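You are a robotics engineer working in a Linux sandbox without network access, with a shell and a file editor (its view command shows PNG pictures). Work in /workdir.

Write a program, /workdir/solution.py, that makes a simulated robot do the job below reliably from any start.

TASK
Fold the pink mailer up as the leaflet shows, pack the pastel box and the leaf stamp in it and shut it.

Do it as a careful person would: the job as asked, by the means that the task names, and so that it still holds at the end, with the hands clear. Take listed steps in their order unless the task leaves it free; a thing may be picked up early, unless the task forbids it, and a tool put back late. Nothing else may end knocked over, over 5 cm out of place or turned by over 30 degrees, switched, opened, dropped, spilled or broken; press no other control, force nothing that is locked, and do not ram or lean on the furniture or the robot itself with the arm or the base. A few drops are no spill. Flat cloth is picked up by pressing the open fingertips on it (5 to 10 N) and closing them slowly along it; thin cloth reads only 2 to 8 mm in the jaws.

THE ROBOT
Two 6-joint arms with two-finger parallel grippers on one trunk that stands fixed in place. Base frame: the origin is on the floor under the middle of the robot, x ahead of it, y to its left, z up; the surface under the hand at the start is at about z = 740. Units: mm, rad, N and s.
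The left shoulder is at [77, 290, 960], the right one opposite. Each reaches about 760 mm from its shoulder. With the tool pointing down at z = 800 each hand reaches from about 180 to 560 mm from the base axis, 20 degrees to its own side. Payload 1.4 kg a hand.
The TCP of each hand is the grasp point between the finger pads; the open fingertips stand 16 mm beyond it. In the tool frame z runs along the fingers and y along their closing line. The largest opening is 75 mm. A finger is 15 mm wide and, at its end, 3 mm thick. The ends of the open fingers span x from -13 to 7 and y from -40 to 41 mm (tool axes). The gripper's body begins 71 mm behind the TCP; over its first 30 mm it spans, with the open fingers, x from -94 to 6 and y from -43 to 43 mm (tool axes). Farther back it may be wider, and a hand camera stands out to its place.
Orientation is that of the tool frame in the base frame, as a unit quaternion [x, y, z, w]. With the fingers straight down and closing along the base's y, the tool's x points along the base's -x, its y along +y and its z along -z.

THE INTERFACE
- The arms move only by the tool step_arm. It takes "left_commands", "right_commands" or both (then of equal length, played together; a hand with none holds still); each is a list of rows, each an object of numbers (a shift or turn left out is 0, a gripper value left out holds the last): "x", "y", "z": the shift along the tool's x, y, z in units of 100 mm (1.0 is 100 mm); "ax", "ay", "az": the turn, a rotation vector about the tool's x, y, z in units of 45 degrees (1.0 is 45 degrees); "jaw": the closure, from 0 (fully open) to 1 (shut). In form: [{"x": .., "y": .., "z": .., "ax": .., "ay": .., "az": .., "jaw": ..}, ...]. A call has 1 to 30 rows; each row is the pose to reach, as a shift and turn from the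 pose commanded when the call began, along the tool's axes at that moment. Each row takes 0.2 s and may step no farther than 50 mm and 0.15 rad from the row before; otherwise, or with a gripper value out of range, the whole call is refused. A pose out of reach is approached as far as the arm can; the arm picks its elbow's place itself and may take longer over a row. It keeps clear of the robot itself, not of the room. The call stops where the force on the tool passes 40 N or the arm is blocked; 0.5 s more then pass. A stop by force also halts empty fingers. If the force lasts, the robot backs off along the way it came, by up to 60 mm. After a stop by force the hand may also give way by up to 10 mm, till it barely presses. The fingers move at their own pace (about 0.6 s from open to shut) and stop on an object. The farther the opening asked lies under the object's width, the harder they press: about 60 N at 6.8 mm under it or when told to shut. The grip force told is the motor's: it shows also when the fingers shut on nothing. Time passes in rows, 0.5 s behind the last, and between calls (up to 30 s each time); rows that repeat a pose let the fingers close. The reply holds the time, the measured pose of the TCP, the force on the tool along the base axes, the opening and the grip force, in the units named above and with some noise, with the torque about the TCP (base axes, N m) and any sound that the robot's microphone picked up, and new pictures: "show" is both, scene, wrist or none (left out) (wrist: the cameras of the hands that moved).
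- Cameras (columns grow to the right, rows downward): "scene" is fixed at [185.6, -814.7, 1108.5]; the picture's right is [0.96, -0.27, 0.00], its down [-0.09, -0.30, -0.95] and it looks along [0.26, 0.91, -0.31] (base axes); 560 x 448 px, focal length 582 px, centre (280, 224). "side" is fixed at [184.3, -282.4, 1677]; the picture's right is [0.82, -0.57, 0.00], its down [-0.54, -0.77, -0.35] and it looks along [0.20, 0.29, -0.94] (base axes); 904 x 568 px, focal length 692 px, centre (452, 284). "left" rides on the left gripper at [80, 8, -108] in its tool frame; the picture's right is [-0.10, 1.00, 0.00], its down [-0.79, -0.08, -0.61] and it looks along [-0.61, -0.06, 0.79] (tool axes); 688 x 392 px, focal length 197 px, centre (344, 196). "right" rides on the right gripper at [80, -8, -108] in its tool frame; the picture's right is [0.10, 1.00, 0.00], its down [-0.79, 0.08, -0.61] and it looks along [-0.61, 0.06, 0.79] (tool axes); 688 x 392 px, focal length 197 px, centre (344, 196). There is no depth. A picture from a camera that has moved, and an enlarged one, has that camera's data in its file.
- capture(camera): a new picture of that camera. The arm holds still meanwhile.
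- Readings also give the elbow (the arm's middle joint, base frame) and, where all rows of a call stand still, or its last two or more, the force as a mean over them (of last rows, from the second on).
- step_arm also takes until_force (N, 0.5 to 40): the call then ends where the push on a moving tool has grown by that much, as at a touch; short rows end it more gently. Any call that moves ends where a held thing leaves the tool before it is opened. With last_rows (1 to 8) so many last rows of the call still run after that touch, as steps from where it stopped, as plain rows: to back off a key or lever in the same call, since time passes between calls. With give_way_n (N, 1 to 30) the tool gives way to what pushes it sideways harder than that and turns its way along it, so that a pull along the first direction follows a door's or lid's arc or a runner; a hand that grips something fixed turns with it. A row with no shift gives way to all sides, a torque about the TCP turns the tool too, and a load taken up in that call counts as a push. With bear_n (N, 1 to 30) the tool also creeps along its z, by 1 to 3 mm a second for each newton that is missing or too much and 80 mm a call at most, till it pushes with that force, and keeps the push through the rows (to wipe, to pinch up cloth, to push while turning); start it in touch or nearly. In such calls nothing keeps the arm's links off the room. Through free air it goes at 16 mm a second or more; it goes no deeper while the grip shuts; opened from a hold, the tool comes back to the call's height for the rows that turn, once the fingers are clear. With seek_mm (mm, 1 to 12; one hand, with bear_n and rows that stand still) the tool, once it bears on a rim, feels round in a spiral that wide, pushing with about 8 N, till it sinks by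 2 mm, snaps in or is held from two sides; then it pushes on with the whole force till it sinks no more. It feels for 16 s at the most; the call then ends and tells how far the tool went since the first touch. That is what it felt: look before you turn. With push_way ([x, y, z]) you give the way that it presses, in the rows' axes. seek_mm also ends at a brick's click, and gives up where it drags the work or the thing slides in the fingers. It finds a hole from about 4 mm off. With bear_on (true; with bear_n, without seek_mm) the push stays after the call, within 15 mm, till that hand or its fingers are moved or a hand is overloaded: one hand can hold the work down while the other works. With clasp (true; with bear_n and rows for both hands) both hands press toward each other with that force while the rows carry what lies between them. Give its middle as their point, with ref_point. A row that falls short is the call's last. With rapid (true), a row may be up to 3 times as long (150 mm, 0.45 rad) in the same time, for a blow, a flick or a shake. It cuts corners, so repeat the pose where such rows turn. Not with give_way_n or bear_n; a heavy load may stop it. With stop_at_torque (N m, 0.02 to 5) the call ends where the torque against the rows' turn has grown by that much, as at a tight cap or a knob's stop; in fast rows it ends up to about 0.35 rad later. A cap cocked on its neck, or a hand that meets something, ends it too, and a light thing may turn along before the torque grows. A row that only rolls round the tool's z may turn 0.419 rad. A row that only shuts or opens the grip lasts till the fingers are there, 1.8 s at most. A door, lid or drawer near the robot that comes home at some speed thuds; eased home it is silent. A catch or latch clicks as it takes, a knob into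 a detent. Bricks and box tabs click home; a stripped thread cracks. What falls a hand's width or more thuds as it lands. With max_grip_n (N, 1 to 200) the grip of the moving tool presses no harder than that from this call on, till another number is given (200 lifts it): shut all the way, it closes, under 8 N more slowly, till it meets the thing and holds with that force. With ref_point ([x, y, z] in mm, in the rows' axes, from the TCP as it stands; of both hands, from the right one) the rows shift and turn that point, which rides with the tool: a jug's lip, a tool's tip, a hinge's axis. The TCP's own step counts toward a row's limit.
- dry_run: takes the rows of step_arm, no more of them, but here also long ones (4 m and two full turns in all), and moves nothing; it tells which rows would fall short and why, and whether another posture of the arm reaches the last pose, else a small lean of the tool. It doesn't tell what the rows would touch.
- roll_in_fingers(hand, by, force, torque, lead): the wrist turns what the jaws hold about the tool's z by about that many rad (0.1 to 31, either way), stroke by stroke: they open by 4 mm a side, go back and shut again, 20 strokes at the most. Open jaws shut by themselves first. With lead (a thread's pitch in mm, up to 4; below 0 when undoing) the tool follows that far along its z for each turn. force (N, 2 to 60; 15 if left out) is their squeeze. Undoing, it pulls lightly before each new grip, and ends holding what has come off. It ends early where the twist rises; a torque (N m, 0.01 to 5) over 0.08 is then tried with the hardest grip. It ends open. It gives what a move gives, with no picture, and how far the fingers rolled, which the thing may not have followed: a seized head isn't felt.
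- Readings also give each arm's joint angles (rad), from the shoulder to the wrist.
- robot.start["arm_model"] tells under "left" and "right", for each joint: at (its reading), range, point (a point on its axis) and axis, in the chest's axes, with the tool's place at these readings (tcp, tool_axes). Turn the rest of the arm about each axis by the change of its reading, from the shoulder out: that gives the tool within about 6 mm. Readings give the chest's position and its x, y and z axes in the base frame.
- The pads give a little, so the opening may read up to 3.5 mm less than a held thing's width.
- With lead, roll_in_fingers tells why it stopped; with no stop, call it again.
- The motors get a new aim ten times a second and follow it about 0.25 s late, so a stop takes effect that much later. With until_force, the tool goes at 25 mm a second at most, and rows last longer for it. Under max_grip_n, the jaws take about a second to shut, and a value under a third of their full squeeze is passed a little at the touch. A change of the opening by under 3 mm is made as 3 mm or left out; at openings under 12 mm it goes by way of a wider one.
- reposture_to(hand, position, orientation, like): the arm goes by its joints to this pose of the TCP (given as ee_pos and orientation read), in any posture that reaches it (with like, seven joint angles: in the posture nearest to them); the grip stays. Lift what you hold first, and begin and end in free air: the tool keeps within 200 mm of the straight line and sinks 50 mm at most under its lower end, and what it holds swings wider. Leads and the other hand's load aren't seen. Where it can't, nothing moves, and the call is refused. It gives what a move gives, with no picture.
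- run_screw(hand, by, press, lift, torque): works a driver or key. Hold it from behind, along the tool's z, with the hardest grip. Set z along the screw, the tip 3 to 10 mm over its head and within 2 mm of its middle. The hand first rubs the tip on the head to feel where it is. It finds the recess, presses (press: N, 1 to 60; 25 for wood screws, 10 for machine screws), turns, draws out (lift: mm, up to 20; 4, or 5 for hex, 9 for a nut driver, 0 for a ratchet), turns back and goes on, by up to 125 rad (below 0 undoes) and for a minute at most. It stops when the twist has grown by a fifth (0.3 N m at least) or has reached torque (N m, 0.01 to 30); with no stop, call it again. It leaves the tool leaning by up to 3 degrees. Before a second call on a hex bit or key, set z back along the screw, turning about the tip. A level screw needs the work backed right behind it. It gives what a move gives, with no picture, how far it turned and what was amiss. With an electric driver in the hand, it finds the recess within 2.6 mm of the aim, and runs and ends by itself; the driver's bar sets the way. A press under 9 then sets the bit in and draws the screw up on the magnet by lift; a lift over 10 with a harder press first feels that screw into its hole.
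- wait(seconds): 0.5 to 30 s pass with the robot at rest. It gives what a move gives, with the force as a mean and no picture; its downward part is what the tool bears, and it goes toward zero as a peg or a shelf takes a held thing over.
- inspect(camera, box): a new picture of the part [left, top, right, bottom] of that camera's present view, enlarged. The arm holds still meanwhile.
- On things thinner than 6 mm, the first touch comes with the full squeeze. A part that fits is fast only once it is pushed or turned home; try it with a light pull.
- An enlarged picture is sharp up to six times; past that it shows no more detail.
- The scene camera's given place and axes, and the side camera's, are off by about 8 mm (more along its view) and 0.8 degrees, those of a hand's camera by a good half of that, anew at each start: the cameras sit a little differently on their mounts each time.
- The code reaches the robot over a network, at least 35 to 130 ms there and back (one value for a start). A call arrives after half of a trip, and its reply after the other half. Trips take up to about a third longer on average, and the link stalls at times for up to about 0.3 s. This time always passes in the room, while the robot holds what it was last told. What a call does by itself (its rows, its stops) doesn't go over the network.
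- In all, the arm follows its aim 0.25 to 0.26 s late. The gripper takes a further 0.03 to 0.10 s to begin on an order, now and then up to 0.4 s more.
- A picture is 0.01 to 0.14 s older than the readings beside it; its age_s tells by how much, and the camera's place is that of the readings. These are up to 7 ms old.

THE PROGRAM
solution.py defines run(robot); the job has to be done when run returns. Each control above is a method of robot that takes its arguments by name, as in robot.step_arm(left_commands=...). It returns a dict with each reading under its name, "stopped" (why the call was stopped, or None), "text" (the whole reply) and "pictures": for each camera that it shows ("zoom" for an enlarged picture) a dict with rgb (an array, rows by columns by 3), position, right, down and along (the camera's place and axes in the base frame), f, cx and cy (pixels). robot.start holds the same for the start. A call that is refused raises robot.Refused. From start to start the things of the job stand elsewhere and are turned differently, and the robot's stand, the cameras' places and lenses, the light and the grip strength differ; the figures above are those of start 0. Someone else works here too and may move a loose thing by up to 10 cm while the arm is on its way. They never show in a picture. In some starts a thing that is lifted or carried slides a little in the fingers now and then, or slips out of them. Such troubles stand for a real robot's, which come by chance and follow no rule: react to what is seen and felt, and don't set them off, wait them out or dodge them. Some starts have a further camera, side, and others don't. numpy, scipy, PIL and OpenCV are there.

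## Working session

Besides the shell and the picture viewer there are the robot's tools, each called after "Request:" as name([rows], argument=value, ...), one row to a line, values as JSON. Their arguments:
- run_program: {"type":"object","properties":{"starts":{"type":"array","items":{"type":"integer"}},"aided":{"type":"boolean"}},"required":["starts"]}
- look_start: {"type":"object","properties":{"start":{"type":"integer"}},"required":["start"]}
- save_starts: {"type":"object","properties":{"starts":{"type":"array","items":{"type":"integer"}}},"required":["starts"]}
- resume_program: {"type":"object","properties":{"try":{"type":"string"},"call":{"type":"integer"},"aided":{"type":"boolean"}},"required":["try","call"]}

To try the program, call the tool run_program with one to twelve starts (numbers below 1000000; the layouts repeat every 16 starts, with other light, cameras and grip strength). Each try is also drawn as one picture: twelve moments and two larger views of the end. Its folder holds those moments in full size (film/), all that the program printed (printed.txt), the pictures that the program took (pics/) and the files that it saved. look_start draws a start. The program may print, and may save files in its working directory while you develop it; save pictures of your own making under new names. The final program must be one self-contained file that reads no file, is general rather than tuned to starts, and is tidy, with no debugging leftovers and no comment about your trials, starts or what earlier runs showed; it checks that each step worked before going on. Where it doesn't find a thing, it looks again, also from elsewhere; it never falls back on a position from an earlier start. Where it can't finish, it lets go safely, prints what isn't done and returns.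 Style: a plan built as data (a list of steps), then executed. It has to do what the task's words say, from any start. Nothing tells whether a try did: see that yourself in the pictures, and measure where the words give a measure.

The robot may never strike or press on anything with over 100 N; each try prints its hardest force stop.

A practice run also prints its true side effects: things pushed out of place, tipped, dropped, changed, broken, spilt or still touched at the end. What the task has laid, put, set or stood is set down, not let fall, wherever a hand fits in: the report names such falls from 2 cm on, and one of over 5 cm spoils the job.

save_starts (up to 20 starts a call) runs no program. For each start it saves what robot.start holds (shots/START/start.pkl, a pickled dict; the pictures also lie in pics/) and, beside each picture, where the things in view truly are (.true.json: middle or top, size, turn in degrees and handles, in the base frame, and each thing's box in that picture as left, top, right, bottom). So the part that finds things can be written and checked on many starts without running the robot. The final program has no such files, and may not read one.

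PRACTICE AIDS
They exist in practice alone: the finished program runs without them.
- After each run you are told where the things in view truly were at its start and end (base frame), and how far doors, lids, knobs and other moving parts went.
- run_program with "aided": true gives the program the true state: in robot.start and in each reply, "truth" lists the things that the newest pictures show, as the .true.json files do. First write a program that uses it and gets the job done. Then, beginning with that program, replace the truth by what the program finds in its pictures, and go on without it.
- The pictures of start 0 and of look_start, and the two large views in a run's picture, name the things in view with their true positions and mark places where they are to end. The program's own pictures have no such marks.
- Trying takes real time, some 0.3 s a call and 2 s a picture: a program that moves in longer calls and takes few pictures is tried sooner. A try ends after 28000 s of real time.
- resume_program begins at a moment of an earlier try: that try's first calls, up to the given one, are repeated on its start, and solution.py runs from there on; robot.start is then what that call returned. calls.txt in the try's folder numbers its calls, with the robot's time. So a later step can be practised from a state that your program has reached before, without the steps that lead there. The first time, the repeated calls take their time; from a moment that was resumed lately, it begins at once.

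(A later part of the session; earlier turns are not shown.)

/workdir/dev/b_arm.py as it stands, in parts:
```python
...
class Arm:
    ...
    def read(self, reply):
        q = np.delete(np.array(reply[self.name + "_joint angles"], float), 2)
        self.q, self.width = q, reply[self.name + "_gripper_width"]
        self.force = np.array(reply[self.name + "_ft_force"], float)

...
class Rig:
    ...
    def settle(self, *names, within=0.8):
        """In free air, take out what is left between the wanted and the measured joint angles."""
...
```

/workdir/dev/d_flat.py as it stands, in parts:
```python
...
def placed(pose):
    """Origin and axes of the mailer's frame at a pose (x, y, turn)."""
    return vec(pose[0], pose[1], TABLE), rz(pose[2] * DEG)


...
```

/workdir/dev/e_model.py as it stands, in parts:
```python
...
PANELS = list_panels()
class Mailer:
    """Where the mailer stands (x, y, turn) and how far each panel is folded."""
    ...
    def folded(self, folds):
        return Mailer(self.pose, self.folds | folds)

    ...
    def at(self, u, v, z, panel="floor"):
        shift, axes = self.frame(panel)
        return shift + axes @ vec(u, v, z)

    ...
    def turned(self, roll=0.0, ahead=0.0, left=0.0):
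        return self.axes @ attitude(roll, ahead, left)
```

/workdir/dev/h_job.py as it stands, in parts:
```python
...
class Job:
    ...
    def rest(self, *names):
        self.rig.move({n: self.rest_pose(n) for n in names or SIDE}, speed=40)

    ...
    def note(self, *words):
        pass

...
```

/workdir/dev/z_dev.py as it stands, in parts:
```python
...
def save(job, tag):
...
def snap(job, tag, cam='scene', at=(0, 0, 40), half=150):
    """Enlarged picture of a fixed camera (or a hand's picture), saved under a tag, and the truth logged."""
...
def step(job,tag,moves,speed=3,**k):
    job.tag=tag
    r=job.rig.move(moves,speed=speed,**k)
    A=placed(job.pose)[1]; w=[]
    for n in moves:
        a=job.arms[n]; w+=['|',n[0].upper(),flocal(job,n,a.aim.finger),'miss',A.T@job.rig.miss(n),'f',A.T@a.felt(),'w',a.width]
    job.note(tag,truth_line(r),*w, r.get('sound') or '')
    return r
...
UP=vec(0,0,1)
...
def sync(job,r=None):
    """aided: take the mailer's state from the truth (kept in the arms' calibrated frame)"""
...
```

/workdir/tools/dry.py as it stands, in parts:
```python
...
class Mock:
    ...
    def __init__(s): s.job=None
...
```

```bash
cd /workdir && cat dev/e_model.py dev/h_job.py dev/z_dev.py
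```

```text
# ----------------------------------------------------------------------------------------------
# The mailer as hinged panels
# ----------------------------------------------------------------------------------------------
def mirrored(half):
    return half + [(u, -v) for u, v in half[::-1]]


def list_panels():
    """Name: (parent, a point of the hinge, the way out from it, outline), all as on the flat blank."""
    panels = {
        "floor": (None, (0, 0), (1, 0), mirrored([(-51.6, 88.3), (51.6, 88.3)])),
        "front": ("floor", (-51.6, 0), (-1, 0), mirrored(
            [(-102, 2.5), (-107.2, 9.5), (-112.5, 11), (-112.5, 85.6), (-51.6, 85.6)])),
        "back": ("floor", (51.6, 0), (1, 0), mirrored([(51.6, 85.6), (112.4, 85.6)])),
        "lid": ("back", (112.4, 0), (1, 0), mirrored([(112.4, 78), (212.2, 78)])),
        "tuck": ("lid", (212.2, 0), (1, 0), mirrored(
            [(212.2, 73), (245, 73), (253.5, 71.3), (260.7, 66.5), (265.5, 59.4), (267.2, 51)]))}
    ear = [(54.8, 85), (54.8, 130), (58, 133), (95, 133), (109, 108), (110.7, 85)]
    for hand, s in SIDE.items():
        for name, parent, v, outline in (
                ("front ear", "front", 85, [(-u, v) for u, v in ear]),
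                ("back ear", "back", 85, ear),
                ("wing", "lid", 77, [(115, 77), (116.5, 88), (122, 100), (131, 110), (143, 120),
                                     (157.5, 129.5), (188, 129.5), (206, 77)]),
                ("outer wall", "floor", 88.3, [(-53, 88.3), (-53, 149.3), (53, 149.3), (53, 88.3)]),
                ("wall top", hand + " outer wall", 149.3, [(-49, 149.3), (-49, 156.1), (49, 156.1), (49, 149.3)]),
                ("inner wall", hand + " wall top", 156.1, [(-49, 156.1), (-46, 215.7), (-9.5, 215.7), (-8, 218.5),
                                                           (8, 218.5), (9.5, 215.7), (46, 215.7), (49, 156.1)])):
            panels[f"{hand} {name}"] = (parent, (np.mean(outline, 0)[0], s * v), (0, s),
                                        [(u, s * v) for u, v in outline])
    return panels


PANELS = list_panels()


class Mailer:
    """Where the mailer stands (x, y, turn) and how far each panel is folded."""

    def __init__(self, pose, folds=None):
        self.pose = np.array(pose, float)
        self.folds = {name: 0.0 for name in PANELS if name != "floor"} | (folds or {})
        self.origin, self.axes = placed(self.pose)

    def folded(self, folds):
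        return Mailer(self.pose, self.folds | folds)

    def frame(self, name):
        """Shift and turn that take a point of the flat blank to where its panel has it now."""
        parent, hinge, out, _ = PANELS[name]
        if parent is None:
            return self.origin, self.axes
        shift, axes = self.frame(parent)
        pivot, turn = vec(*hinge, CARD / 2), rot(vec(out[1], -out[0], 0) * self.folds[name] * DEG)
        return shift + axes @ (pivot - turn @ pivot), axes @ turn

    def at(self, u, v, z, panel="floor"):
        shift, axes = self.frame(panel)
        return shift + axes @ vec(u, v, z)

    def way(self, u, v, z, panel="floor"):
        return self.frame(panel)[1] @ vec(u, v, z)

    def turned(self, roll=0.0, ahead=0.0, left=0.0):
        return self.axes @ attitude(roll, ahead, left)

# ----------------------------------------------------------------------------------------------
# The job
# ----------------------------------------------------------------------------------------------
# Looks at the flat blank for the left hand (mirrored for the right one):
# fingertips ahead of, beside and above the blank's middle; roll, tilt ahead, tilt inwards.
SURVEY = [(60, 90, 150, 0, 0, 0), (20, 30, 110, -45, 20, 10), (-10, -10, 130, -90, 5, 25),
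          (-20, 60, 70, -100, -10, 5), (30, 20, 120, -125, 15, 10), (90, 30, 80, -20, 25, 30),
          (100, 90, 140, 35, 15, 10), (60, 130, 70, 10, -10, 20), (0, 70, 190, -60, 0, 30)]


class Job:
    def __init__(self, robot):
        self.rig = Rig(robot)
        self.arms = self.rig.arms
        self.casts = {name: colour_cast(data["rgb"]) for name, data in robot.start["pictures"].items()}
        self.scene = robot.start["pictures"]["scene"]
        self.scene = Picture(self.scene, self.casts["scene"], "scene")
        self.pose = None

    # ---- looking ------------------------------------------------------------------------------
    def picture(self, camera, around=None, radius=0.0):
        """A new picture with its camera's calibrated pose, enlarged around a point if given."""
        if around is None:
            data = self.rig.call("capture", camera=camera)["pictures"][camera]
        else:
            x, y = self.scene.project(around)
            r = radius * self.scene.f / np.linalg.norm(around - self.scene.p)
            rows, columns = self.scene.rgb.shape[:2]
            box = np.clip([x - r, y - 0.8 * r, x + r, y + 0.8 * r], 0, [columns, rows] * 2)
            data = self.rig.call("inspect", camera=camera, box=[int(v) for v in box])["pictures"]["zoom"]
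        picture = Picture(data, self.casts[camera], camera)
        if camera in self.arms:
            arm = self.arms[camera]
            place, axes = LENS[camera]
            arm.q = inverse(arm.side, picture.p - picture.R @ axes.T @ place, picture.R @ axes.T)
            picture.p, picture.R = arm.lens_at(arm.q, arm.way, arm.errors)
        else:
            picture.p, picture.R = self.scene.p, self.scene.R
        return picture

    def rest_pose(self, name):
        side = SIDE[name]
        return Aim(vec(290, side * 330, 1000), attitude(-side * 30, 15), 0.0, np.zeros(3), 0, False)

    def rest(self, *names):
        self.rig.move({n: self.rest_pose(n) for n in names or SIDE}, speed=40)

    def calibrate(self):
        for name in SIDE:
            self.rig.anchor(name)
        self.rest()
        pose, share = find_blank([self.picture("scene")])
        views = []
        for name, side in SIDE.items():
            arm, lags = self.arms[name], []
            for ahead, beside, above, roll, forth, inwards in SURVEY:
                R = attitude(side * roll, forth, -side * inwards)
                p = vec(max(pose[0] + ahead, 300), pose[1] + side * beside, TABLE + above)
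                while arm.room(p, R) < 0.08:
                    p += 0.1 * (vec(330, side * 170, p[2]) - p)
                    R = R @ rot(0.05 * rotvec(R.T @ attitude(-side * 40, 10, -side * 10)))
                self.rig.move({name: Aim(p, R)}, speed=40)
                picture = self.picture(name)
                seen = camera_on_blank(picture, pose)
                lags.append((arm.way.copy(), arm.lag()))
                if seen:
                    views.append((name, arm.q, arm.way.copy(), *seen))
            arm.learn_friction(*map(np.array, zip(*lags)))
            self.note("friction", arm.friction / DEG * 10, arm.droop / DEG * 10)
            self.rest(name)
        self.pose, misfit = fit_arms(self.arms, pose, views, {}, [])
        self.note("pose", self.pose, misfit, *[a.errors for a in self.arms.values()])
        picture = self.picture("scene", vec(self.pose[0] + 50, self.pose[1], TABLE), 290)
        on_blank = camera_on_blank(picture, pose)
        rays, touches = {}, []
        for name, side in SIDE.items():
            arm = self.arms[name]
            arm.recentre()
            R = attitude(-side * 45, 8, -side * 8)
            spot = max((self.at(u, v, 0) for u in (-30, 0, 30) for v in (0, side * 40, side * 110)),
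                       key=lambda p: min(arm.room(p, R), 0.3) - 0.001 * np.linalg.norm(p - self.at(0, 0, 0)))
            self.rig.move({name: [Aim(spot + vec(0, 0, 90), R), Aim(spot + vec(0, 0, 25))]})
            data = self.rig.call("inspect", camera=name, box=[290, 150, 400, 215])["pictures"]["zoom"]
            ray = fingertip_ray(Picture(data, self.casts[name], name), name)
            if ray is not None:
                rays[name] = ray
            self.rig.move({name: Aim(spot + vec(0, 0, -9))}, speed=6)
            seen = camera_on_blank(self.picture(name), self.pose)
            self.note("touch", name, ray, arm.tip()[0] - spot, seen is not None)
            touches.append((name, arm.q, arm.way.copy()))
            if seen:
                views.append((name, arm.q, arm.way.copy(), *seen))
            self.rig.move({name: [Aim(spot + vec(0, 0, 90)), self.rest_pose(name)]}, speed=40)
        self.pose, misfit = fit_arms(self.arms, self.pose, views, rays, touches)
        self.note("pose", self.pose, misfit, *[a.errors for a in self.arms.values()])
        origin, axes = placed(self.pose)
        self.scene.p, self.scene.R = origin + axes @ on_blank[0], axes @ on_blank[1]
        for arm in self.arms.values():
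            arm.recentre()

    def note(self, *words):
        pass

    def at(self, u, v, z):
        origin, axes = placed(self.pose)
        return origin + axes @ vec(u, v, z)

    def turned(self, roll=0.0, ahead=0.0, left=0.0):
        return rz(self.pose[2] * DEG) @ attitude(roll, ahead, left)


# ======== development harness ========
import pickle, time, os, traceback
from PIL import Image
np.set_printoptions(precision=1, suppress=True, linewidth=220)
LOG = open("log.txt", "w")
def log(*w):
    print(*[round(x, 2) if isinstance(x, float) else x for x in w], file=LOG, flush=True)
Job.note = lambda self, *w: log(f"[{self.rig.n}]", *w)
def _call(self, control, **a):
    self.n += 1
    r = getattr(self.robot, control)(**a)
    odd = [l for l in r.get('text', '').split('\n') if not l.startswith(('t:', 'left_', 'right_', 'chest', 'truth')) and 'joints allow' not in l]
    if odd and control in ('step_arm', 'reposture_to', 'wait'): log(f'[{self.n}] TEXT', ' / '.join(odd)[:500])
    return r
Rig.n = 0
DRY = False
Rig.call = _call
def save(job, tag):
    r, job.rig.robot = job.rig.robot, None
    rep, job.rig.reply = job.rig.reply, None
    d = dict(job.__dict__); d['rig'] = dict(job.rig.__dict__); d['arms'] = {n: dict(a.__dict__) for n, a in job.arms.items()}
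    for a in d['arms'].values(): a['aim'] = astuple(a['aim'])
    d.pop('box',None); d['boxs']=(job.box.pose,job.box.folds) if hasattr(job,'box') else None
    d['rig'].pop('arms'); d['scene'] = {k: v for k, v in job.scene.__dict__.items() if k in ('p', 'R', 'f', 'c', 'rgb', 'camera')}
    pickle.dump(d, open(f"st_{tag}_{job.rig.n}.pkl", "wb"))
    job.rig.robot, job.rig.reply = r, rep
def load(robot, blob):
    import base64, zlib
    d = pickle.loads(zlib.decompress(base64.b64decode(blob)))
    job = Job.__new__(Job); job.__dict__.update(d)
    job.rig = Rig.__new__(Rig); job.rig.__dict__.update(d['rig']); job.rig.robot = robot
    job.arms = job.rig.arms = {n: Arm(n) for n in SIDE}
    for n in SIDE:
        a = d['arms'][n]; a['aim'] = Aim(*a['aim']) if 'aim' in a else Aim(*a['goal'], a['opening'], np.zeros(3), 0, False)
        job.arms[n].__dict__.update(a)
    if d.get('boxs'): job.box=Mailer(*d['boxs'])
    job.scene = Picture.__new__(Picture); job.scene.__dict__.update(d['scene'])
    return job
SHORT = {'front wall': 'F', 'back wall': 'B', 'lid': 'L', 'tuck flap': 'T', 'front ear': 'fe', 'back ear': 'be', 'outer wall': 'o', 'wall top': 't', 'inner wall': 'i', 'lid wing': 'w'}
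def truth_line(r):
    out = []
    for t in r.get('truth') or []:
        n = t['name'].replace('pink mailer ', '')
        if 'now' in t:
            if abs(t['now']) < 0.5: continue
            s = n[0] if n.startswith(('left', 'right')) else ''
            out.append(f"{s}{SHORT[n.replace('left ', '').replace('right ', '')]}={t['now']:.1f}")
        elif n == 'pink mailer': out.insert(0, 'M%d,%d,%d %d t%d' % (*t['centre'], t['yaw'] + 90, t['tilt']))
    return ' '.join(out[:1] + sorted(out[1:]))
def local(job, name):
    o, a = placed(job.pose); return a.T @ (job.arms[name].tip()[0] - o)
def snap(job, tag, cam='scene', at=(0, 0, 40), half=150):
    """Enlarged picture of a fixed camera (or a hand's picture), saved under a tag, and the truth logged."""
    if cam in SIDE:
        r = job.rig.call('capture', camera=cam); im = r['pictures'][cam]['rgb']
    else:
        P = job.fixed[cam]; d = job.at(*at) - P['position']; z = d @ P['along']
        x = P['cx'] + P['f'] * (d @ P['right']) / z; y = P['cy'] + P['f'] * (d @ P['down']) / z; q = half * P['f'] / z; H, W = P['shape']
        r = job.rig.call('inspect', camera=cam, box=[int(max(0, x - q)), int(max(0, y - q * H / W)), int(min(W, x + q)), int(min(H, y + q * H / W))]); im = r['pictures']['zoom']['rgb']
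    Image.fromarray(im).save(f"s{job.rig.n:03d}_{tag}.jpg", quality=92)
    job.note(tag, truth_line(r), '| L', local(job, 'left'), 'R', local(job, 'right'))
def run(robot):
    if RESUME: job = load(robot, RESUME)
    else:
        job = Job(robot)
        job.fixed = {c: {**{k: np.array(v) for k, v in p.items() if k != 'rgb'}, 'shape': p['rgb'].shape[:2]} for c, p in robot.start['pictures'].items() if c not in SIDE}
    try: experiment(job)
    except Exception: log(traceback.format_exc()); print(traceback.format_exc()[-400:])
def step(job,tag,moves,speed=3,**k):
    job.tag=tag
    r=job.rig.move(moves,speed=speed,**k)
    A=placed(job.pose)[1]; w=[]
    for n in moves:
        a=job.arms[n]; w+=['|',n[0].upper(),flocal(job,n,a.aim.finger),'miss',A.T@job.rig.miss(n),'f',A.T@a.felt(),'w',a.width]
    job.note(tag,truth_line(r),*w, r.get('sound') or '')
    return r
def zoom(job,tag,name='right',box=(270,130,420,215)):
    r=job.rig.call('inspect',camera=name,box=list(box)); Image.fromarray(r['pictures']['zoom']['rgb']).save(f"s{job.rig.n:03d}_{tag}.jpg",quality=92)
def fpose(p,R,op,sgn,F=None):
    """pose of the hand whose finger on side sgn (tool y) has its pad's end at p"""
    return p-R@vec(0,sgn*op/2,0),R,op,F
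def flocal(job,name,sgn):
    o,a=placed(job.pose); p,R=job.arms[name].tip(); return a.T@(p+R@vec(0,sgn*job.arms[name].width/2,0)-o)
def way(job,*v): return placed(job.pose)[1]@vec(*v)
UP=vec(0,0,1)
def lever(job,h,H,o,Lr,roll,angles,grip=8,press=20,d=11,pre=(0,0),tag='',speed=3,phi=3,release=True):
    """H hinge point (u,v), o outward (u,v)"""
    g=job.rig; A=placed(job.pose)[1]; H=job.at(*H,0); o=A@vec(*o,0); k=np.cross(o,UP)
    R0=job.turned(roll,*pre); fin=-np.sign(R0[:,1]@o)
    pin=H-d*o+UP*(3+tip_depth(R0)-tip_depth(job.turned(roll)))
    def lean(a):
        e=vec(d+Lr*math.cos(a*DEG),Lr*math.sin(a*DEG)-2)
        return rot(k*math.atan2(e[1],e[0]))@R0,np.linalg.norm(e)
    g.move({h:[Aim(pin+UP*60,R0,75,finger=fin),Aim(pin+UP*6)]}); g.settle(h)
    step(job,tag+'down',{h:[Aim(pin,rot(-k*phi*DEG)@R0),Aim(push=-UP*press)]})
    step(job,tag+'shut',{h:Aim(gap=d+Lr,shut=True)},hold=5,max_grip_n=grip)
    for a in angles:
        R,w=lean(a)
        step(job,tag+f'a{a}',{h:Aim(pin,R,w,-UP*press)},speed=speed)
        if job.arms[h].width<Lr-4: break
    if release:
        step(job,tag+'open',{h:Aim(gap=75,shut=False)},hold=3,max_grip_n=200)
        step(job,tag+'off',{h:[Aim(push=np.zeros(3)),Aim(pin+UP*70)]},speed=30)

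def sync(job,r=None):
    """aided: take the mailer's state from the truth (kept in the arms' calibrated frame)"""
    r=r or job.rig.reply or job.rig.call('wait',seconds=0.5)
    if not hasattr(job,'box'): job.box=Mailer(job.pose)
    T={t['name']:t for t in r.get('truth') or []}
    if 'pink mailer' not in T: return job.box
    t=T['pink mailer']; true=vec(*t['centre'][:2],t['yaw']+90)
    piv={k:vec(*T['pink mailer '+k]['pivot'][:2]) for k in ('left inner wall','right inner wall') if 'pink mailer '+k in T}
    folds={n[12:].replace('lid wing','wing').replace(' flap','').replace('front wall','front').replace('back wall','back'):t['now'] for n,t in T.items() if 'now' in t}
    job.pose=true+vec(-2.2,1.7,0.3); job.box=Mailer(job.pose,job.box.folds|folds)
    return job.box
```

```bash
cd /workdir && cat dev/c_pic.py dev/d_flat.py && cat tools/dry.py tools/shape.py tools/show.py tools/lib.py build.py && cat ex/19.py ex/17.py
```

```text
# ----------------------------------------------------------------------------------------------
# Pictures
# ----------------------------------------------------------------------------------------------
PINK, GREEN = vec(0.35, 0.0), vec(-0.13, -0.21)     # log(R/G), log(B/G) in neutral light


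def sample(image, xy):
    return cv2.remap(image, xy[..., 0].astype(np.float32), xy[..., 1].astype(np.float32),
                     cv2.INTER_LINEAR, borderMode=cv2.BORDER_CONSTANT, borderValue=0)


def chroma(rgb):
    logs = np.log(rgb + 4)
    return logs[..., [0, 2]] - logs[..., 1:2]


def colour_cast(rgb):
    """The shift of chroma that best explains a picture as pink card on the green top."""
    smooth = cv2.GaussianBlur(rgb.astype(np.float32), (0, 0), 1.2)
    ab = chroma(smooth)[(smooth.max(-1) > 50) & (smooth.max(-1) < 245)]
    counts = np.histogram2d(ab[:, 0], ab[:, 1], 200, [[-1, 1], [-1, 1]])[0].astype(np.float32)
    counts = cv2.GaussianBlur(counts, (0, 0), 1.5)
    shifts = np.stack(np.meshgrid(np.arange(-0.2, 0.3, 0.005), np.arange(-0.2, 0.2, 0.005)), -1)
    score = np.prod([sample(counts, (shifts + c)[..., ::-1] * 100 + 99.5) + 1
                     for c in (PINK, GREEN)], axis=0)
    return shifts.reshape(-1, 2)[score.argmax()]


class Picture:
    """A picture with its camera's pose, and masks of what is pink card and green top."""

    def __init__(self, data, cast, camera):
        self.camera, self.rgb = camera, data["rgb"]
        self.p = np.array(data["position"], float)
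        U, _, V = np.linalg.svd(np.array([data["right"], data["down"], data["along"]], float).T)
        self.R, self.f, self.c = U @ V, data["f"], vec(data["cx"], data["cy"]) - 0.5
        self.smooth = cv2.GaussianBlur(self.rgb.astype(np.float32), (0, 0), 0.7)
        self.smooth *= np.exp(-vec(cast[0], 0, cast[1])).astype(np.float32)
        self.ab, self.light = chroma(self.smooth), self.smooth.max(-1)
        a, b = self.ab[..., 0], self.ab[..., 1]
        self.pink = (a > 0.2) & (a < 0.8) & (np.abs(b) < 0.14) & (self.light > 35)
        self.green = (a < -0.02) & (a > -0.3) & (b < -0.09) & (b > -0.35) & (self.light > 20)

    def project(self, X, p=None, R=None):
        Y = (X - (self.p if p is None else p)) @ (self.R if R is None else R)
        return self.c + self.f * Y[..., :2] / np.maximum(Y[..., 2:], 1)

    def on_plane(self, xy, z):
        rays = np.concatenate([(xy - self.c) / self.f, np.ones(xy.shape[:-1] + (1,))], -1) @ self.R.T
        return self.p + rays * ((z - self.p[2]) / rays[..., 2:])

    def from_above(self, image, corner, size, step, z):
        """`image` laid on the plane at height z: rows go along x and columns along y."""
        x, y = np.meshgrid(corner[0] + step * np.arange(size[0]),
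                           corner[1] + step * np.arange(size[1]), indexing="ij")
        X = np.stack([x, y, np.full_like(x, z, float)], -1)
        xy = np.where(((X - self.p) @ self.R[:, 2] > 5)[..., None], self.project(X), -9)
        return sample(image.astype(np.float32), np.clip(xy, -9, 3000))

    def rims(self, xy, normal, reach):
        """Along each normal, the offset (px) of the nearest step from pink out to green."""
        t = np.arange(-reach - 3, reach + 3.01, 0.5)
        line = np.clip(xy[:, None] + normal[:, None] * t[None, :, None], -9, 3000)
        pink, green = (sample(m.astype(np.float32), line) > 0.5 for m in (self.pink, self.green))
        red = sample(self.smooth[..., 0] - 1.05 * self.smooth[..., 1], line)
        slope, t = red[:, 5:-7] - red[:, 7:-5], t[6:-6]
        score = slope * (pink[:, :-12] & green[:, 12:]) * (1 - 0.5 * np.abs(t) / (reach + 1))
        return peak(score, slope, t)


def peak(score, curve, t):
    """Per row: where (in t) the score is highest, refined on the curve, and whether it is > 0."""
    i, k = np.arange(len(score)), score.argmax(1)
    before, after = curve[i, np.maximum(k - 1, 0)], curve[i, np.minimum(k + 1, len(t) - 1)]
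    bend = np.minimum(before - 2 * curve[i, k] + after, -1e-6)
    return t[k] + (t[1] - t[0]) * np.clip(0.5 * (before - after) / bend, -1, 1), score[i, k] > 0


def along_edges(outline, step=4.0, spare=1.5):
    """Points along a closed outline, with the direction of their edge."""
    points, ways = [], []
    for a, b in zip(outline, np.roll(outline, -1, 0)):
        length = np.linalg.norm(b - a)
        if length > 2 * spare + 1:
            n = max(1, int(length / step))
            for t in (np.arange(n) + 0.5) / n:
                points.append(a + (b - a) * (spare + t * (length - 2 * spare)) / length)
                ways.append((b - a) / length)
    return np.array(points), np.array(ways)


# ----------------------------------------------------------------------------------------------
# The flat blank: finding it, and calibrating the cameras and the arms on its outline
# ----------------------------------------------------------------------------------------------
# The mailer's frame: origin on the table under the middle of its floor, u to the lid, v to the left.
CARD = 3.0
HALF_OUTLINE = [
    (-101.7, 0), (-103.2, 5.5), (-107.2, 9.5), (-112.5, 11), (-112.5, 85.6), (-110.7, 85.6),
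    (-109, 108), (-95, 133), (-58, 133), (-54.8, 130), (-54.8, 92), (-53, 92), (-53, 150.3),
    (-49, 150.3), (-46, 215.7), (-9.5, 215.7), (-8, 218.5), (8, 218.5), (9.5, 215.7), (46, 215.7),
    (49, 150.3), (53, 150.3), (53, 92), (54.8, 92), (54.8, 130), (58, 133), (95, 133), (109, 108),
    (110.7, 85.6), (112.7, 85.6), (112.7, 78), (115, 78), (116.5, 88), (122, 100), (131, 110),
    (143, 120), (157.5, 129.5), (188, 129.5), (206, 78), (212.7, 78), (212.7, 73), (245, 73),
    (253.5, 71.3), (260.7, 66.5), (265.5, 59.4), (267.2, 51)]
OUTLINE = np.array(HALF_OUTLINE + [(u, -v) for u, v in HALF_OUTLINE[:0:-1]])
RIM, RIM_WAY = along_edges(OUTLINE)
MAP_CORNER, MAP_STEP, MAP_SIZE = (-100, -700), 4.0, (300, 350)


def find_blank(pictures, near=None):
    """Rough pose (x, y, turn) of the flat blank, and the share of it that was seen to fit."""
    votes = sum(p.from_above(p.pink * 1.0 - p.green, MAP_CORNER, MAP_SIZE, MAP_STEP, TABLE + CARD)
                for p in pictures).clip(-1, 1)
    best = (-1, None)
    for turn in np.arange(-90, 91, 3) if near is None else near[2] + np.arange(-12, 13, 2):
        shape = np.zeros((151, 151), np.float32)
        corners = OUTLINE @ rz(turn * DEG)[:2, :2].T / MAP_STEP + 75
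        cv2.fillPoly(shape, [np.int32(np.round(corners[:, ::-1]))], 1)
        ring = cv2.dilate(shape, np.ones((11, 11))) - shape
        score = cv2.filter2D(votes, -1, shape - ring, borderType=cv2.BORDER_CONSTANT)
        score /= shape.sum() + ring.sum()
        i, j = np.unravel_index(score.argmax(), score.shape)
        if score[i, j] > best[0]:
            best = score[i, j], vec(MAP_CORNER[0] + i * MAP_STEP, MAP_CORNER[1] + j * MAP_STEP, turn)
    return best[1], best[0]


def fit_camera(picture, pose, reaches=(25, 15, 8, 5, 3, 3)):
    """The camera pose that lays the outline of the flat blank (at `pose`) on the picture.
    Returns place, axes, the weight matrix of the fit and the number of points that agree."""
    turn = rz(pose[2] * DEG)
    X = np.c_[RIM, np.zeros(len(RIM))] @ turn.T + vec(pose[0], pose[1], 0)
    way = np.c_[RIM_WAY, np.zeros(len(RIM))] @ turn.T
    out = np.cross([0, 0, 1], way)
    p, R = picture.p, picture.R
    for reach in reaches:
        X[:, 2] = TABLE + np.where(((p - X) * out).sum(1) > 0, 0.3, CARD - 0.3)
        xy = picture.project(X, p, R)
        normal = unit(picture.project(X + way, p, R) - xy) @ [[0, -1], [1, 0]]
        normal *= np.sign(((picture.project(X + out, p, R) - xy) * normal).sum(1))[:, None]
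        offset, seen = picture.rims(xy, normal, reach)
        seen &= (X - p) @ R[:, 2] > 20
        if seen.sum() < 30:
            return p, R, np.zeros((6, 6)), 0
        found = (xy + normal * offset[:, None])[seen]

        def gaps(d):
            return ((picture.project(X[seen], p + d[:3], rot(d[3:] * DEG) @ R) - found)
                    * normal[seen]).sum(1)

        for _ in range(4):
            r = gaps(np.zeros(6))
            J = np.array([gaps(0.01 * e) - r for e in np.eye(6)]).T / 0.01
            weight = 1 / (1 + (r / max(0.5, reach / 4)) ** 2)
            H = J.T @ (J * weight[:, None])
            d = -np.linalg.solve(H + 0.01 * np.eye(6), J.T @ (weight * r))
            p, R = p + d[:3], rot(d[3:] * DEG) @ R
    return p, R, H, int((np.abs(r) < 1).sum())


def placed(pose):
    """Origin and axes of the mailer's frame at a pose (x, y, turn)."""
    return vec(pose[0], pose[1], TABLE), rz(pose[2] * DEG)


def camera_on_blank(picture, near):
    """The camera's place and axes in the frame of the flat blank, or None."""
    pose, share = find_blank([picture], near)
    if share < 0.2:
        return None
    p, R, weights, agree = fit_camera(picture, pose)
    if agree < 90 or np.linalg.eigvalsh(weights)[0] < (0.1 if picture.camera in SIDE else 0):
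        return None
    origin, axes = placed(pose)
    return axes.T @ (p - origin), axes.T @ R


def fingertip_ray(picture, name):
    """The direction (camera axes) of the shut fingers' tip, from an enlarged picture of it over
    the card; None if it isn't clear."""
    axes = LENS[name][1]
    red = cv2.GaussianBlur(picture.smooth[..., 0] - picture.smooth[..., 1], (0, 0), 1.2)
    card, finger = cv2.dilate(red, np.ones((17, 17))), cv2.erode(red, np.ones((17, 17)))
    dark = (red < 15) | ((finger < 15) & (red < (card + finger) / 2))
    dark = cv2.morphologyEx((dark & ~picture.green).astype(np.uint8), cv2.MORPH_OPEN, np.ones((7, 7)))
    count, labels, stats, _ = cv2.connectedComponentsWithStats(dark)
    if count < 2:
        return None
    y, x = np.nonzero(labels == 1 + stats[1:, cv2.CC_STAT_AREA].argmax())
    rays = np.c_[(np.c_[x, y] - picture.c) / picture.f, np.ones(len(x))] @ axes.T
    outward, across = (rays[:, :2] / rays[:, 2:]).T
    cap = across[outward > outward.max() - 0.012]
    if not 0.02 < np.ptp(cap) < 0.06:
        return None
    return unit(axes.T @ vec(outward.max(), cap.mean(), 1))


def fit_arms(arms, pose, views, rays, touches):
    """Both arms' errors and the blank's pose, from views (hand, joints, way, camera place, axes),
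    fingertip rays by hand, and touches on the card (hand, joints, way).
    Returns the pose and each view's misfit at the fingertips (mm)."""
    def errors(x, name):
        return x[3:].reshape(2, -1)[0 if name == "left" else 1]

    def view_gaps(x):
        origin, axes = placed(x[:3])
        rows = []
        for name, q, way, p, R in views:
            place, lens = LENS[name]
            p0, R0 = arms[name].lens_at(q, way, errors(x, name))
            at_tip = origin + axes @ p - p0 + (axes @ R - R0) @ lens.T @ (TCP_TO_TIP - place)
            rows.append(np.r_[at_tip / 0.5, rotvec(axes @ R @ R0.T) / (0.12 * DEG)])
        return np.array(rows)

    def gaps(x):
        rows = [view_gaps(x).ravel(), x[3:] / np.tile(Arm.SPREAD, 2)]
        for name, ray in rays.items():
            e, (place, lens) = errors(x, name), LENS[name]
            rows.append(np.cross(rot(e[14:17] * DEG) @ lens @ ray, TIP_CORNER - place - e[11:14]) / 0.2)
        for name, q, way in touches:
            p, R = arms[name].tip_at(q, way, errors(x, name))
            rows.append([(p[2] - tip_depth(R) - TABLE - CARD) / 0.15])
        return np.concatenate(rows)

    x = least_squares(gaps, np.r_[pose, arms["left"].errors, arms["right"].errors], max_nfev=8).x
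    x = least_squares(gaps, x, loss="soft_l1", f_scale=2.0, max_nfev=15).x
    for name, arm in arms.items():
        arm.errors = errors(x, name)
    return x[:3], 0.5 * np.linalg.norm(view_gaps(x)[:, :3], axis=1)


"""Runs solution.py (with RESUME state) on a kinematic mock; prints clearances per tagged step. args: -v"""
import os,sys,numpy as np
sys.path.append('/workdir/tools'); from shape import *
from scipy.spatial import cKDTree
os.makedirs('/tmp/dry',exist_ok=True); src=open('/workdir/solution.py').read(); os.chdir('/tmp/dry')
import types; M=types.ModuleType('sol'); sys.modules['sol']=M; exec(src,M.__dict__)
class Mock:
    start=None
    def __init__(s): s.job=None
    def reply(s,**k):
        r=dict(stopped=None,text='',truth=[])
        for n,a in s.job.arms.items():
            r[n+'_joint angles']=np.insert(a.wanted+a.way*M.PLAY,2,0); r[n+'_gripper_width']=a.aim.gap; r[n+'_ft_force']=-a.aim.push; r[n+'_gripper_force']=0
        r.update(k); return r
    def step_arm(s,**k): return s.reply()
    reposture_to=wait=dry_run=step_arm
    def pic(s,c):
        a=s.job.arms.get(c)
        if a: p,R=M.forward(a.side,a.wanted); p,R=p+R@M.LENS[c][0],R@M.LENS[c][1]
        else: p,R=s.job.scene.p,s.job.scene.R
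        return dict(rgb=np.zeros((392,688,3),np.uint8),position=p,right=R[:,0],down=R[:,1],along=R[:,2],f=197,cx=344,cy=196)
    def capture(s,camera): return s.reply(pictures={camera:s.pic(camera)})
    def inspect(s,camera,box): return s.reply(pictures={'zoom':s.pic(camera)})
m=Mock(); job=M.load(m,M.RESUME); m.job=job; M.DRY=True
REC={n:[] for n in M.SIDE}; cmd=M.Arm.command; mv=M.Rig.move; V='-v' in sys.argv
def command(a,aim):
    r=cmd(a,aim); REC[a.name].append((aim,a.wanted)); return r
M.Arm.command=command
def geo(n,aim,q):
    H=hand_points(aim.gap); return H,aim.middle()+H@aim.R.T,*arm_balls(M,M.SIDE[n],q)
def move(g,paths,*a,**k):
    for n in REC: REC[n].clear()
    r=mv(g,paths,*a,**k); N=max(map(len,REC.values())); hh=bm=tb=999; room=(9,)
    for i in sorted(set(range(0,N,2))|{N-1}):
        G={}
        for n in REC:
            aim,q=REC[n][i] if REC[n] else (g.arms[n].aim,g.arms[n].wanted); G[n]=H,P,C,R=geo(n,aim,q)
            if REC[n]:
                bm=min(bm,beam(P).min(),(beam(C)-R)[:3].min()); tb=min(tb,P[H[:,2]<-25,2].min()-740,(C[:,2]-R).min()-740)
                mg=np.minimum(q-M.JOINT_LOW,M.JOINT_HIGH-q); mg[2]=min(mg[2],q[2]-.4); room=min(room,(round(mg.min(),2),n[0]+str(mg.argmin()+1)))
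        (_,P,C,R),(_,P2,C2,R2)=G.values(); t,t2=cKDTree(P),cKDTree(P2)
        hh=min(hh,t.query(P2)[0].min(),(t.query(C2)[0]-R2).min(),(t2.query(C)[0]-R).min(),(np.linalg.norm(C[:,None]-C2,axis=-1)-R[:,None]-R2).min())
    near=''
    if hasattr(job,'box'):
        for n in paths:
            H,P,C,R=G[n]; far=H[:,2]<-20; pg=panel_gap(M,job.box,P[far]); near+=' '.join(f'{n[0]}:{p}={d:.0f}@{H[far][k].round()}' for p,(d,k) in pg.items() if d<5)
    if V or hh<30 or bm<15 or tb<10 or room[0]<0.05 or near:
        print(f"{g.n} {getattr(job,'tag','')}: room {float(room[0])} {room[1]} hands {hh:.0f} beam {bm:.0f} table {tb:.0f} {near}")
    return r
M.Rig.move=move
try: M.experiment(job); print('dry ok',job.rig.n)
except Exception:
    import traceback; print(traceback.format_exc()[-500:]); print(getattr(job,'tag','')); sys.exit(1)
import numpy as np
Dd=[0,9,21,30,39,48,56,62,78]; XM=[-5,-13,-23,-32,-41,-54,-72,-94,-94]
def hand_points(gap):
    P=[]
    for d in list(range(0,30,3))+list(range(30,88,6)):
        xm=np.interp(d,Dd,XM); t=np.interp(d,[0,15,30,45,60,78],[2.5,5,9.5,16,21,24])
        for x in np.linspace(xm,6,max(3,int((6-xm)/7))):
            tt=t*np.interp(x,[-94,-10],[0.55,1])
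            for s in (-1,1): P+=[(x,s*gap/2,-d),(x,s*(gap/2+tt),-d)]
    for d in (87,102):
        P+=[(x,y,-d) for x in np.linspace(-94,6,11) for y in np.linspace(-43,43,9)]
    P+=[(x,y,-122) for x in (-92,-75) for y in (-30,0,30)]
    P+=[(-44+29*np.cos(a),29*np.sin(a),-d) for a in np.arange(12)*np.pi/6 for d in range(110,200,15)]
    P+=[(x,0,-138) for x in range(-10,80,8)]+[(86+x,y,-137+z) for x,z in ((14,0),(-14,0),(0,14),(0,-14)) for y in (-18,0,18)]
    return np.array(P,float)
def arm_balls(M,side,q):
    """centres and radii"""
    T=M.rz(-side*q[0]); b=np.array([60,300*side,960.]); s=np.array([20,0,0.]); e=s+M.ry(q[1])@[0,0,264]; w=e+M.ry(q[1]+q[2])@[-60,0,245]
    c=w+M.ry(q[1]+q[2]+q[3])@[0,0,73.5]; e2=e+M.ry(q[1]+q[2])@[-60,0,40]
    C=[c,(c+w)/2,w]+[e2+(w-e2)*t for t in (0.2,.4,.6,.8)]
    return b+np.array(C)@T.T, np.array([45,45,42,35,35,35,35.])
def beam(P):
    d=np.c_[np.maximum(P[:,0]-150,0),np.maximum(np.maximum(P[:,2]-895,840-P[:,2]),0)]
    return np.hypot(*d.T)
def panel_gap(M,m,P,skip=()):
    """least distance from points to each panel"""
    import cv2
    out={}
    for n,(par,h,o,poly) in M.PANELS.items():
        if n in skip: continue
        t,A=m.frame(n); Q=(P-t)@A; poly=np.array(poly); a=poly; b=np.roll(poly,-1,0); ab=b-a
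        w=Q[:,None,:2]-a; tt=np.clip((w*ab).sum(-1)/((ab*ab).sum(-1)+1e-9),0,1); d=np.linalg.norm(w-tt[...,None]*ab,axis=-1).min(1)
        ins=(((a[:,1]>Q[:,None,1])!=(b[:,1]>Q[:,None,1]))&(Q[:,None,0]<a[:,0]+ab[:,0]*(Q[:,None,1]-a[:,1])/(ab[:,1]+1e-12))).sum(1)%2==1
        d[ins]=0; D=np.hypot(d,np.abs(Q[:,2]-1.5))-1.5; k=D.argmin(); out[n]=(D[k],k)
    return out
import sys,glob,os
sys.path.append('tools'); from mont import mont
# show.py [cols] [width] [pattern] [rundir]
cols=int(sys.argv[1]) if len(sys.argv)>1 else 4; w=int(sys.argv[2]) if len(sys.argv)>2 else 400
pat=sys.argv[3] if len(sys.argv)>3 else 's*.jpg'
d=sys.argv[4] if len(sys.argv)>4 else max(glob.glob('runs/*'),key=lambda x:int(os.path.basename(x).split('_')[0]))
F=sorted(f for p in pat.split(',') for f in glob.glob(d+'/'+p))
mont(F,'v/a.png',cols,w,[os.path.basename(f) for f in F]); print(d,len(F))
import glob
exec(''.join(open(f).read() for f in sorted(glob.glob('/workdir/dev/[a-y]_*.py'))))
np.set_printoptions(precision=2, suppress=True, linewidth=200)
#!/usr/bin/env python3
"""build.py experiment.py [state.pkl]"""
import sys,glob,base64,zlib
src=''.join(open(f).read() for f in sorted(glob.glob('dev/[a-y]_*.py')))
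blob=repr(base64.b64encode(zlib.compress(open(sys.argv[2],'rb').read())).decode()) if len(sys.argv)>2 else 'None'
open('solution.py','w').write(src+open('dev/z_dev.py').read()+open(sys.argv[1]).read()+f'\nRESUME={blob}\n')
compile(open('solution.py').read(),'s','exec')
def experiment(job):
    g=job.rig; at=job.at; T=job.turned; W=lambda *v: way(job,*v); h='right'; v=-65; arm=job.arms[h]
    def face(a,r=40,k=1):
        c,s=math.cos(a*DEG),math.sin(a*DEG)
        return Aim(at(-51.6-r*c-4*s,v,1.5+r*s-4*c),push=W(s,0,c)*k*np.clip((a-60)/60,0,1)*4)
    for t in (0,0,0,10,30,60,120):
        step(job,f'fold',{h:[face(a) for a in (75,90,105,120,135,143)]},speed=8)
        for k in range(-(-t//30)): r=g.call('wait',seconds=min(t,30))
        step(job,f'back {t}',{h:[face(120,k=.3),face(90,k=0),face(60,k=0)]},speed=12)
    r=g.call('wait',seconds=30); job.note('wait',truth_line(r))
    save(job,'up')
def experiment(job):
    g=job.rig; at=job.at; T=job.turned; W=lambda *v: way(job,*v); h='right'; v=-40; arm=job.arms[h]
    job.pose=job.pose+vec(-2,1,0)
    g.move({'left':[Aim(push=np.zeros(3)),Aim(at(20,80,80)),job.rest_pose('left')]})
    pin=at(-45,v,3)
    g.move({h:[Aim(at(-45,v,70),T(90,0,0),75,finger=-1),Aim(pin+UP*6)]})
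    for k in range(5):
        step(job,'down',{h:[Aim(pin,T(90,3,0)),Aim(push=-UP*10)]},speed=6)
        step(job,'shut',{h:Aim(gap=69,shut=True)},hold=6,max_grip_n=7); job.note(flocal(job,h,-1))
        step(job,'lean',{h:[Aim(push=-UP*16),Aim(pin,T(90,-20,0),arm.width)]},speed=6,max_grip_n=12); job.note(flocal(job,h,-1))
        if arm.width>10: step(job,'lean',{h:Aim(pin,T(90,-42,0),arm.width)},speed=6); job.note(flocal(job,h,-1))
        else: step(job,'lean',{h:Aim(pin,T(90,-35,0),arm.width)},speed=6,max_grip_n=40); job.note(flocal(job,h,-1))
        w=arm.width
        step(job,'open',{h:[Aim(gap=75,shut=False),Aim(push=np.zeros(3)),Aim(pin+UP*4+W(3,0,0),T(90,0,0),75)]},speed=8,max_grip_n=200)
        save(job,f'c{k}')
        if w<10: break
    r=g.call('wait',seconds=10); job.note('wait',truth_line(r))
    save(job,'up')
```

View /workdir/start0/pics/000_side.png

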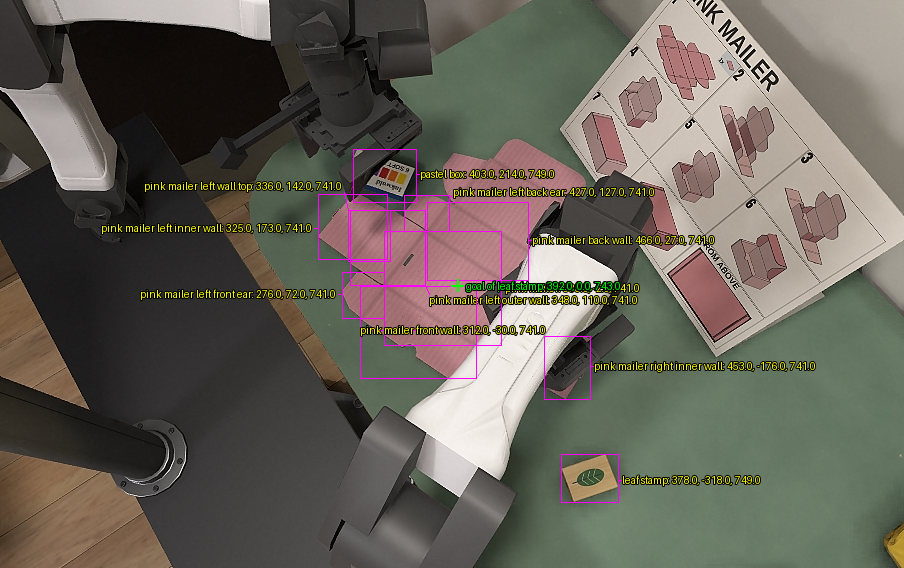

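View /workdir/start0/pics/000_scene.png

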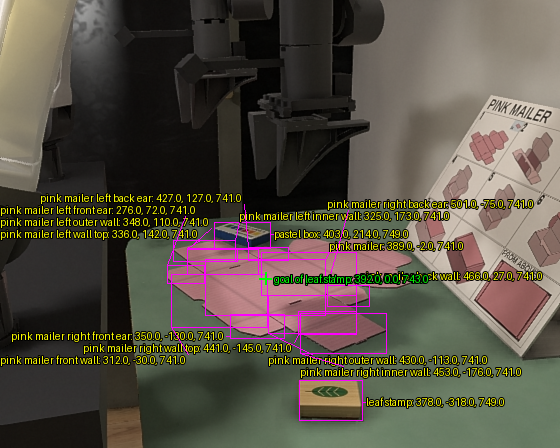

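```bash
cd /workdir && python3 - <<'E'
s=open('dev/e_model.py').read()
s=s.replace('''    def __init__(self, pose, folds=None):
        self.pose = np.array(pose, float)
        self.folds = {name: 0.0 for name in PANELS if name != "floor"} | (folds or {})
        self.origin, self.axes = placed(self.pose)
''','''    def __init__(self, pose, folds=None, tilt=0.0):
        """`tilt` tips it up about the foot of its front wall."""
        self.pose = np.array(pose, float)
        self.folds = {name: 0.0 for name in PANELS if name != "floor"} | (folds or {})
        origin, axes = placed(self.pose)
        self.axes = axes @ ry(-tilt * DEG)
        self.origin = origin + (axes - self.axes) @ vec(-53, 0, 0)
''')
open('dev/e_model.py','w').write(s)
s=open('dev/z_dev.py').read()
s=s.replace("    A=placed(job.pose)[1]; w=[]\n    for n in moves:","    A=placed(job.pose)[1]; w=[]; job.last=r\n    for n in moves:")
s=s.replace("    d.pop('box',None);","    d.pop('last',None); d.pop('box',None);")
open('dev/z_dev.py','w').write(s)
E
cat > ex/20.py <<'E'
def experiment(job):
    g=job.rig; Z=np.zeros(3)
    job.box=Mailer(job.pose,{'front':81}); b=sync(job); job.note(b.pose)
    step(job,'clear',{'left':[Aim(push=Z),Aim(b.at(60,70,130))],'right':[Aim(b.at(-85,-75,40),push=Z),Aim(b.at(-85,-120,130))]},speed=30)
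    job.rest('right'); b=sync(job)
    def grip(b,r=28,v=45): return Aim(b.at(-51.6-r,v,1.5,'front'),b.turned(-90,90-b.folds['front'],0))
    step(job,'over',{'left':[Aim(grip(b,100).p,grip(b).R,40,finger=0),grip(b,70)]},speed=30); g.settle('left')
    step(job,'down',{'left':grip(b)},speed=12)
    step(job,'shut',{'left':Aim(gap=3,shut=True)},hold=5,max_grip_n=40)
    save(job,'grip')
    goal=vec(380,-20,0)
    step(job,'tilt',{'left':[grip(Mailer(b.pose,b.folds,15)),grip(Mailer(goal,b.folds,28))]},speed=10)
    job.pose=goal; job.box=t=Mailer(goal,b.folds,24); b=Mailer(goal,b.folds)
    snap(job,'tilt',half=220)
    R=b.turned(0,15,65)
    step(job,'rod',{'right':[Aim(b.at(110,-190,120),R,0),Aim(b.at(125,-170,50)),Aim(b.at(125,-85,40))]},speed=25)
    snap(job,'rod',half=220)
    save(job,'rod')
    job.box=b
    step(job,'lay',{'left':grip(Mailer(goal,b.folds,15))},speed=10)
    step(job,'open',{'left':[Aim(gap=40,shut=False),Aim(),grip(Mailer(goal,b.folds,15),90)]},speed=20,max_grip_n=200)
    step(job,'hold',{'left':[Aim(b.at(10,10,90),b.turned(-90,12,-25),40),Aim(b.at(10,10,30)),Aim(b.at(10,10,5)),Aim(push=-UP*20)]},speed=10)
    snap(job,'hold',half=220)
    save(job,'hold')
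    def rod(a,r=95,v=-80,off=None):
        off=np.interp(a,[25,60,90],[22,14,7])
        return Aim(b.folded({'back':a}).at(51.6+r,v,-off,'back'),b.turned(0,np.interp(a,[30,90],[15,0]),np.interp(a,[30,90],[65,50])))
    for a in (45,60,75,90,105):
        job.box=b.folded({'back':a})
        step(job,f'a{a}',{'right':rod(a)},speed=8)
    snap(job,'up',half=220)
    save(job,'b105')
E
./build.py ex/20.py runs/032_start3/st_up_110.pkl && python3 tools/dry.py -v
```

```text
112 clear: room 0.65 l4 hands 70 beam 84 table 25 
113 clear: room 0.28 r4 hands 98 beam 108 table 168 
114 over: room 0.66 l4 hands 158 beam 96 table 93 
115 down: room 0.75 l4 hands 161 beam 97 table 51 
116 shut: room 0.84 l4 hands 168 beam 101 table 54 l:front=-0@[-12.  -2. -27.]
117 tilt: room 0.93 l4 hands 178 beam 8 table 40 
119 rod: room 0.3 r4 hands 164 beam 168 table 35 r:right wing=3@[-27.  17. -54.]
121 lay: room 1.0 l5 hands 151 beam 24 table 43 l:front=3@[ -4.  11. -30.]
122 open: room 0.96 l4 hands 148 beam 56 table 40 
123 hold: room 0.99 l4 hands 115 beam 71 table 21 
125 a45: room 0.47 r5 hands 114 beam 232 table 42 r:right wing=-1@[  6.   8. -24.]
126 a60: room 0.52 r5 hands 92 beam 227 table 64 r:right wing=-1@[  6.   7. -21.]
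127 a75: room 0.57 r5 hands 67 beam 211 table 87 r:right wing=-1@[  6.  -0. -30.]
128 a90: room 0.63 r5 hands 46 beam 191 table 101 r:right wing=1@[  6.  15. -42.]
129 a105: room 0.67 r5 hands 35 beam 166 table 106 r:right wing=3@[  6.  -7. -21.]
dry ok 130
```

```bash
cd /workdir && sed -i 's/goal=vec(380,-20,0)/goal=vec(392,-20,0)/' ex/20.py && ./build.py ex/20.py runs/032_start3/st_up_110.pkl && python3 tools/dry.py
```

```text
116 shut: room 0.84 l4 hands 168 beam 101 table 54 l:front=-0@[-12.  -2. -27.]
117 tilt: room 0.93 l4 hands 178 beam 19 table 40 l:front=-1@[ -4.   8. -21.] l:left front ear=-1@[  6.   8. -21.]
119 rod: room 0.3 r4 hands 164 beam 173 table 35 r:right wing=3@[-27.  17. -54.]
121 lay: room 1.01 l5 hands 151 beam 35 table 43 l:front=3@[ -4.  11. -30.]
125 a45: room 0.47 r5 hands 114 beam 244 table 42 r:right wing=-1@[  6.   8. -24.]
126 a60: room 0.52 r5 hands 92 beam 239 table 64 r:right wing=-1@[  6.   7. -21.]
127 a75: room 0.57 r5 hands 67 beam 223 table 87 r:right wing=-1@[  6.  -0. -30.]
128 a90: room 0.63 r5 hands 46 beam 203 table 101 r:right wing=1@[  6.  15. -42.]
129 a105: room 0.67 r5 hands 35 beam 178 table 106 r:right wing=3@[  6.  -7. -21.]
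dry ok 130
```

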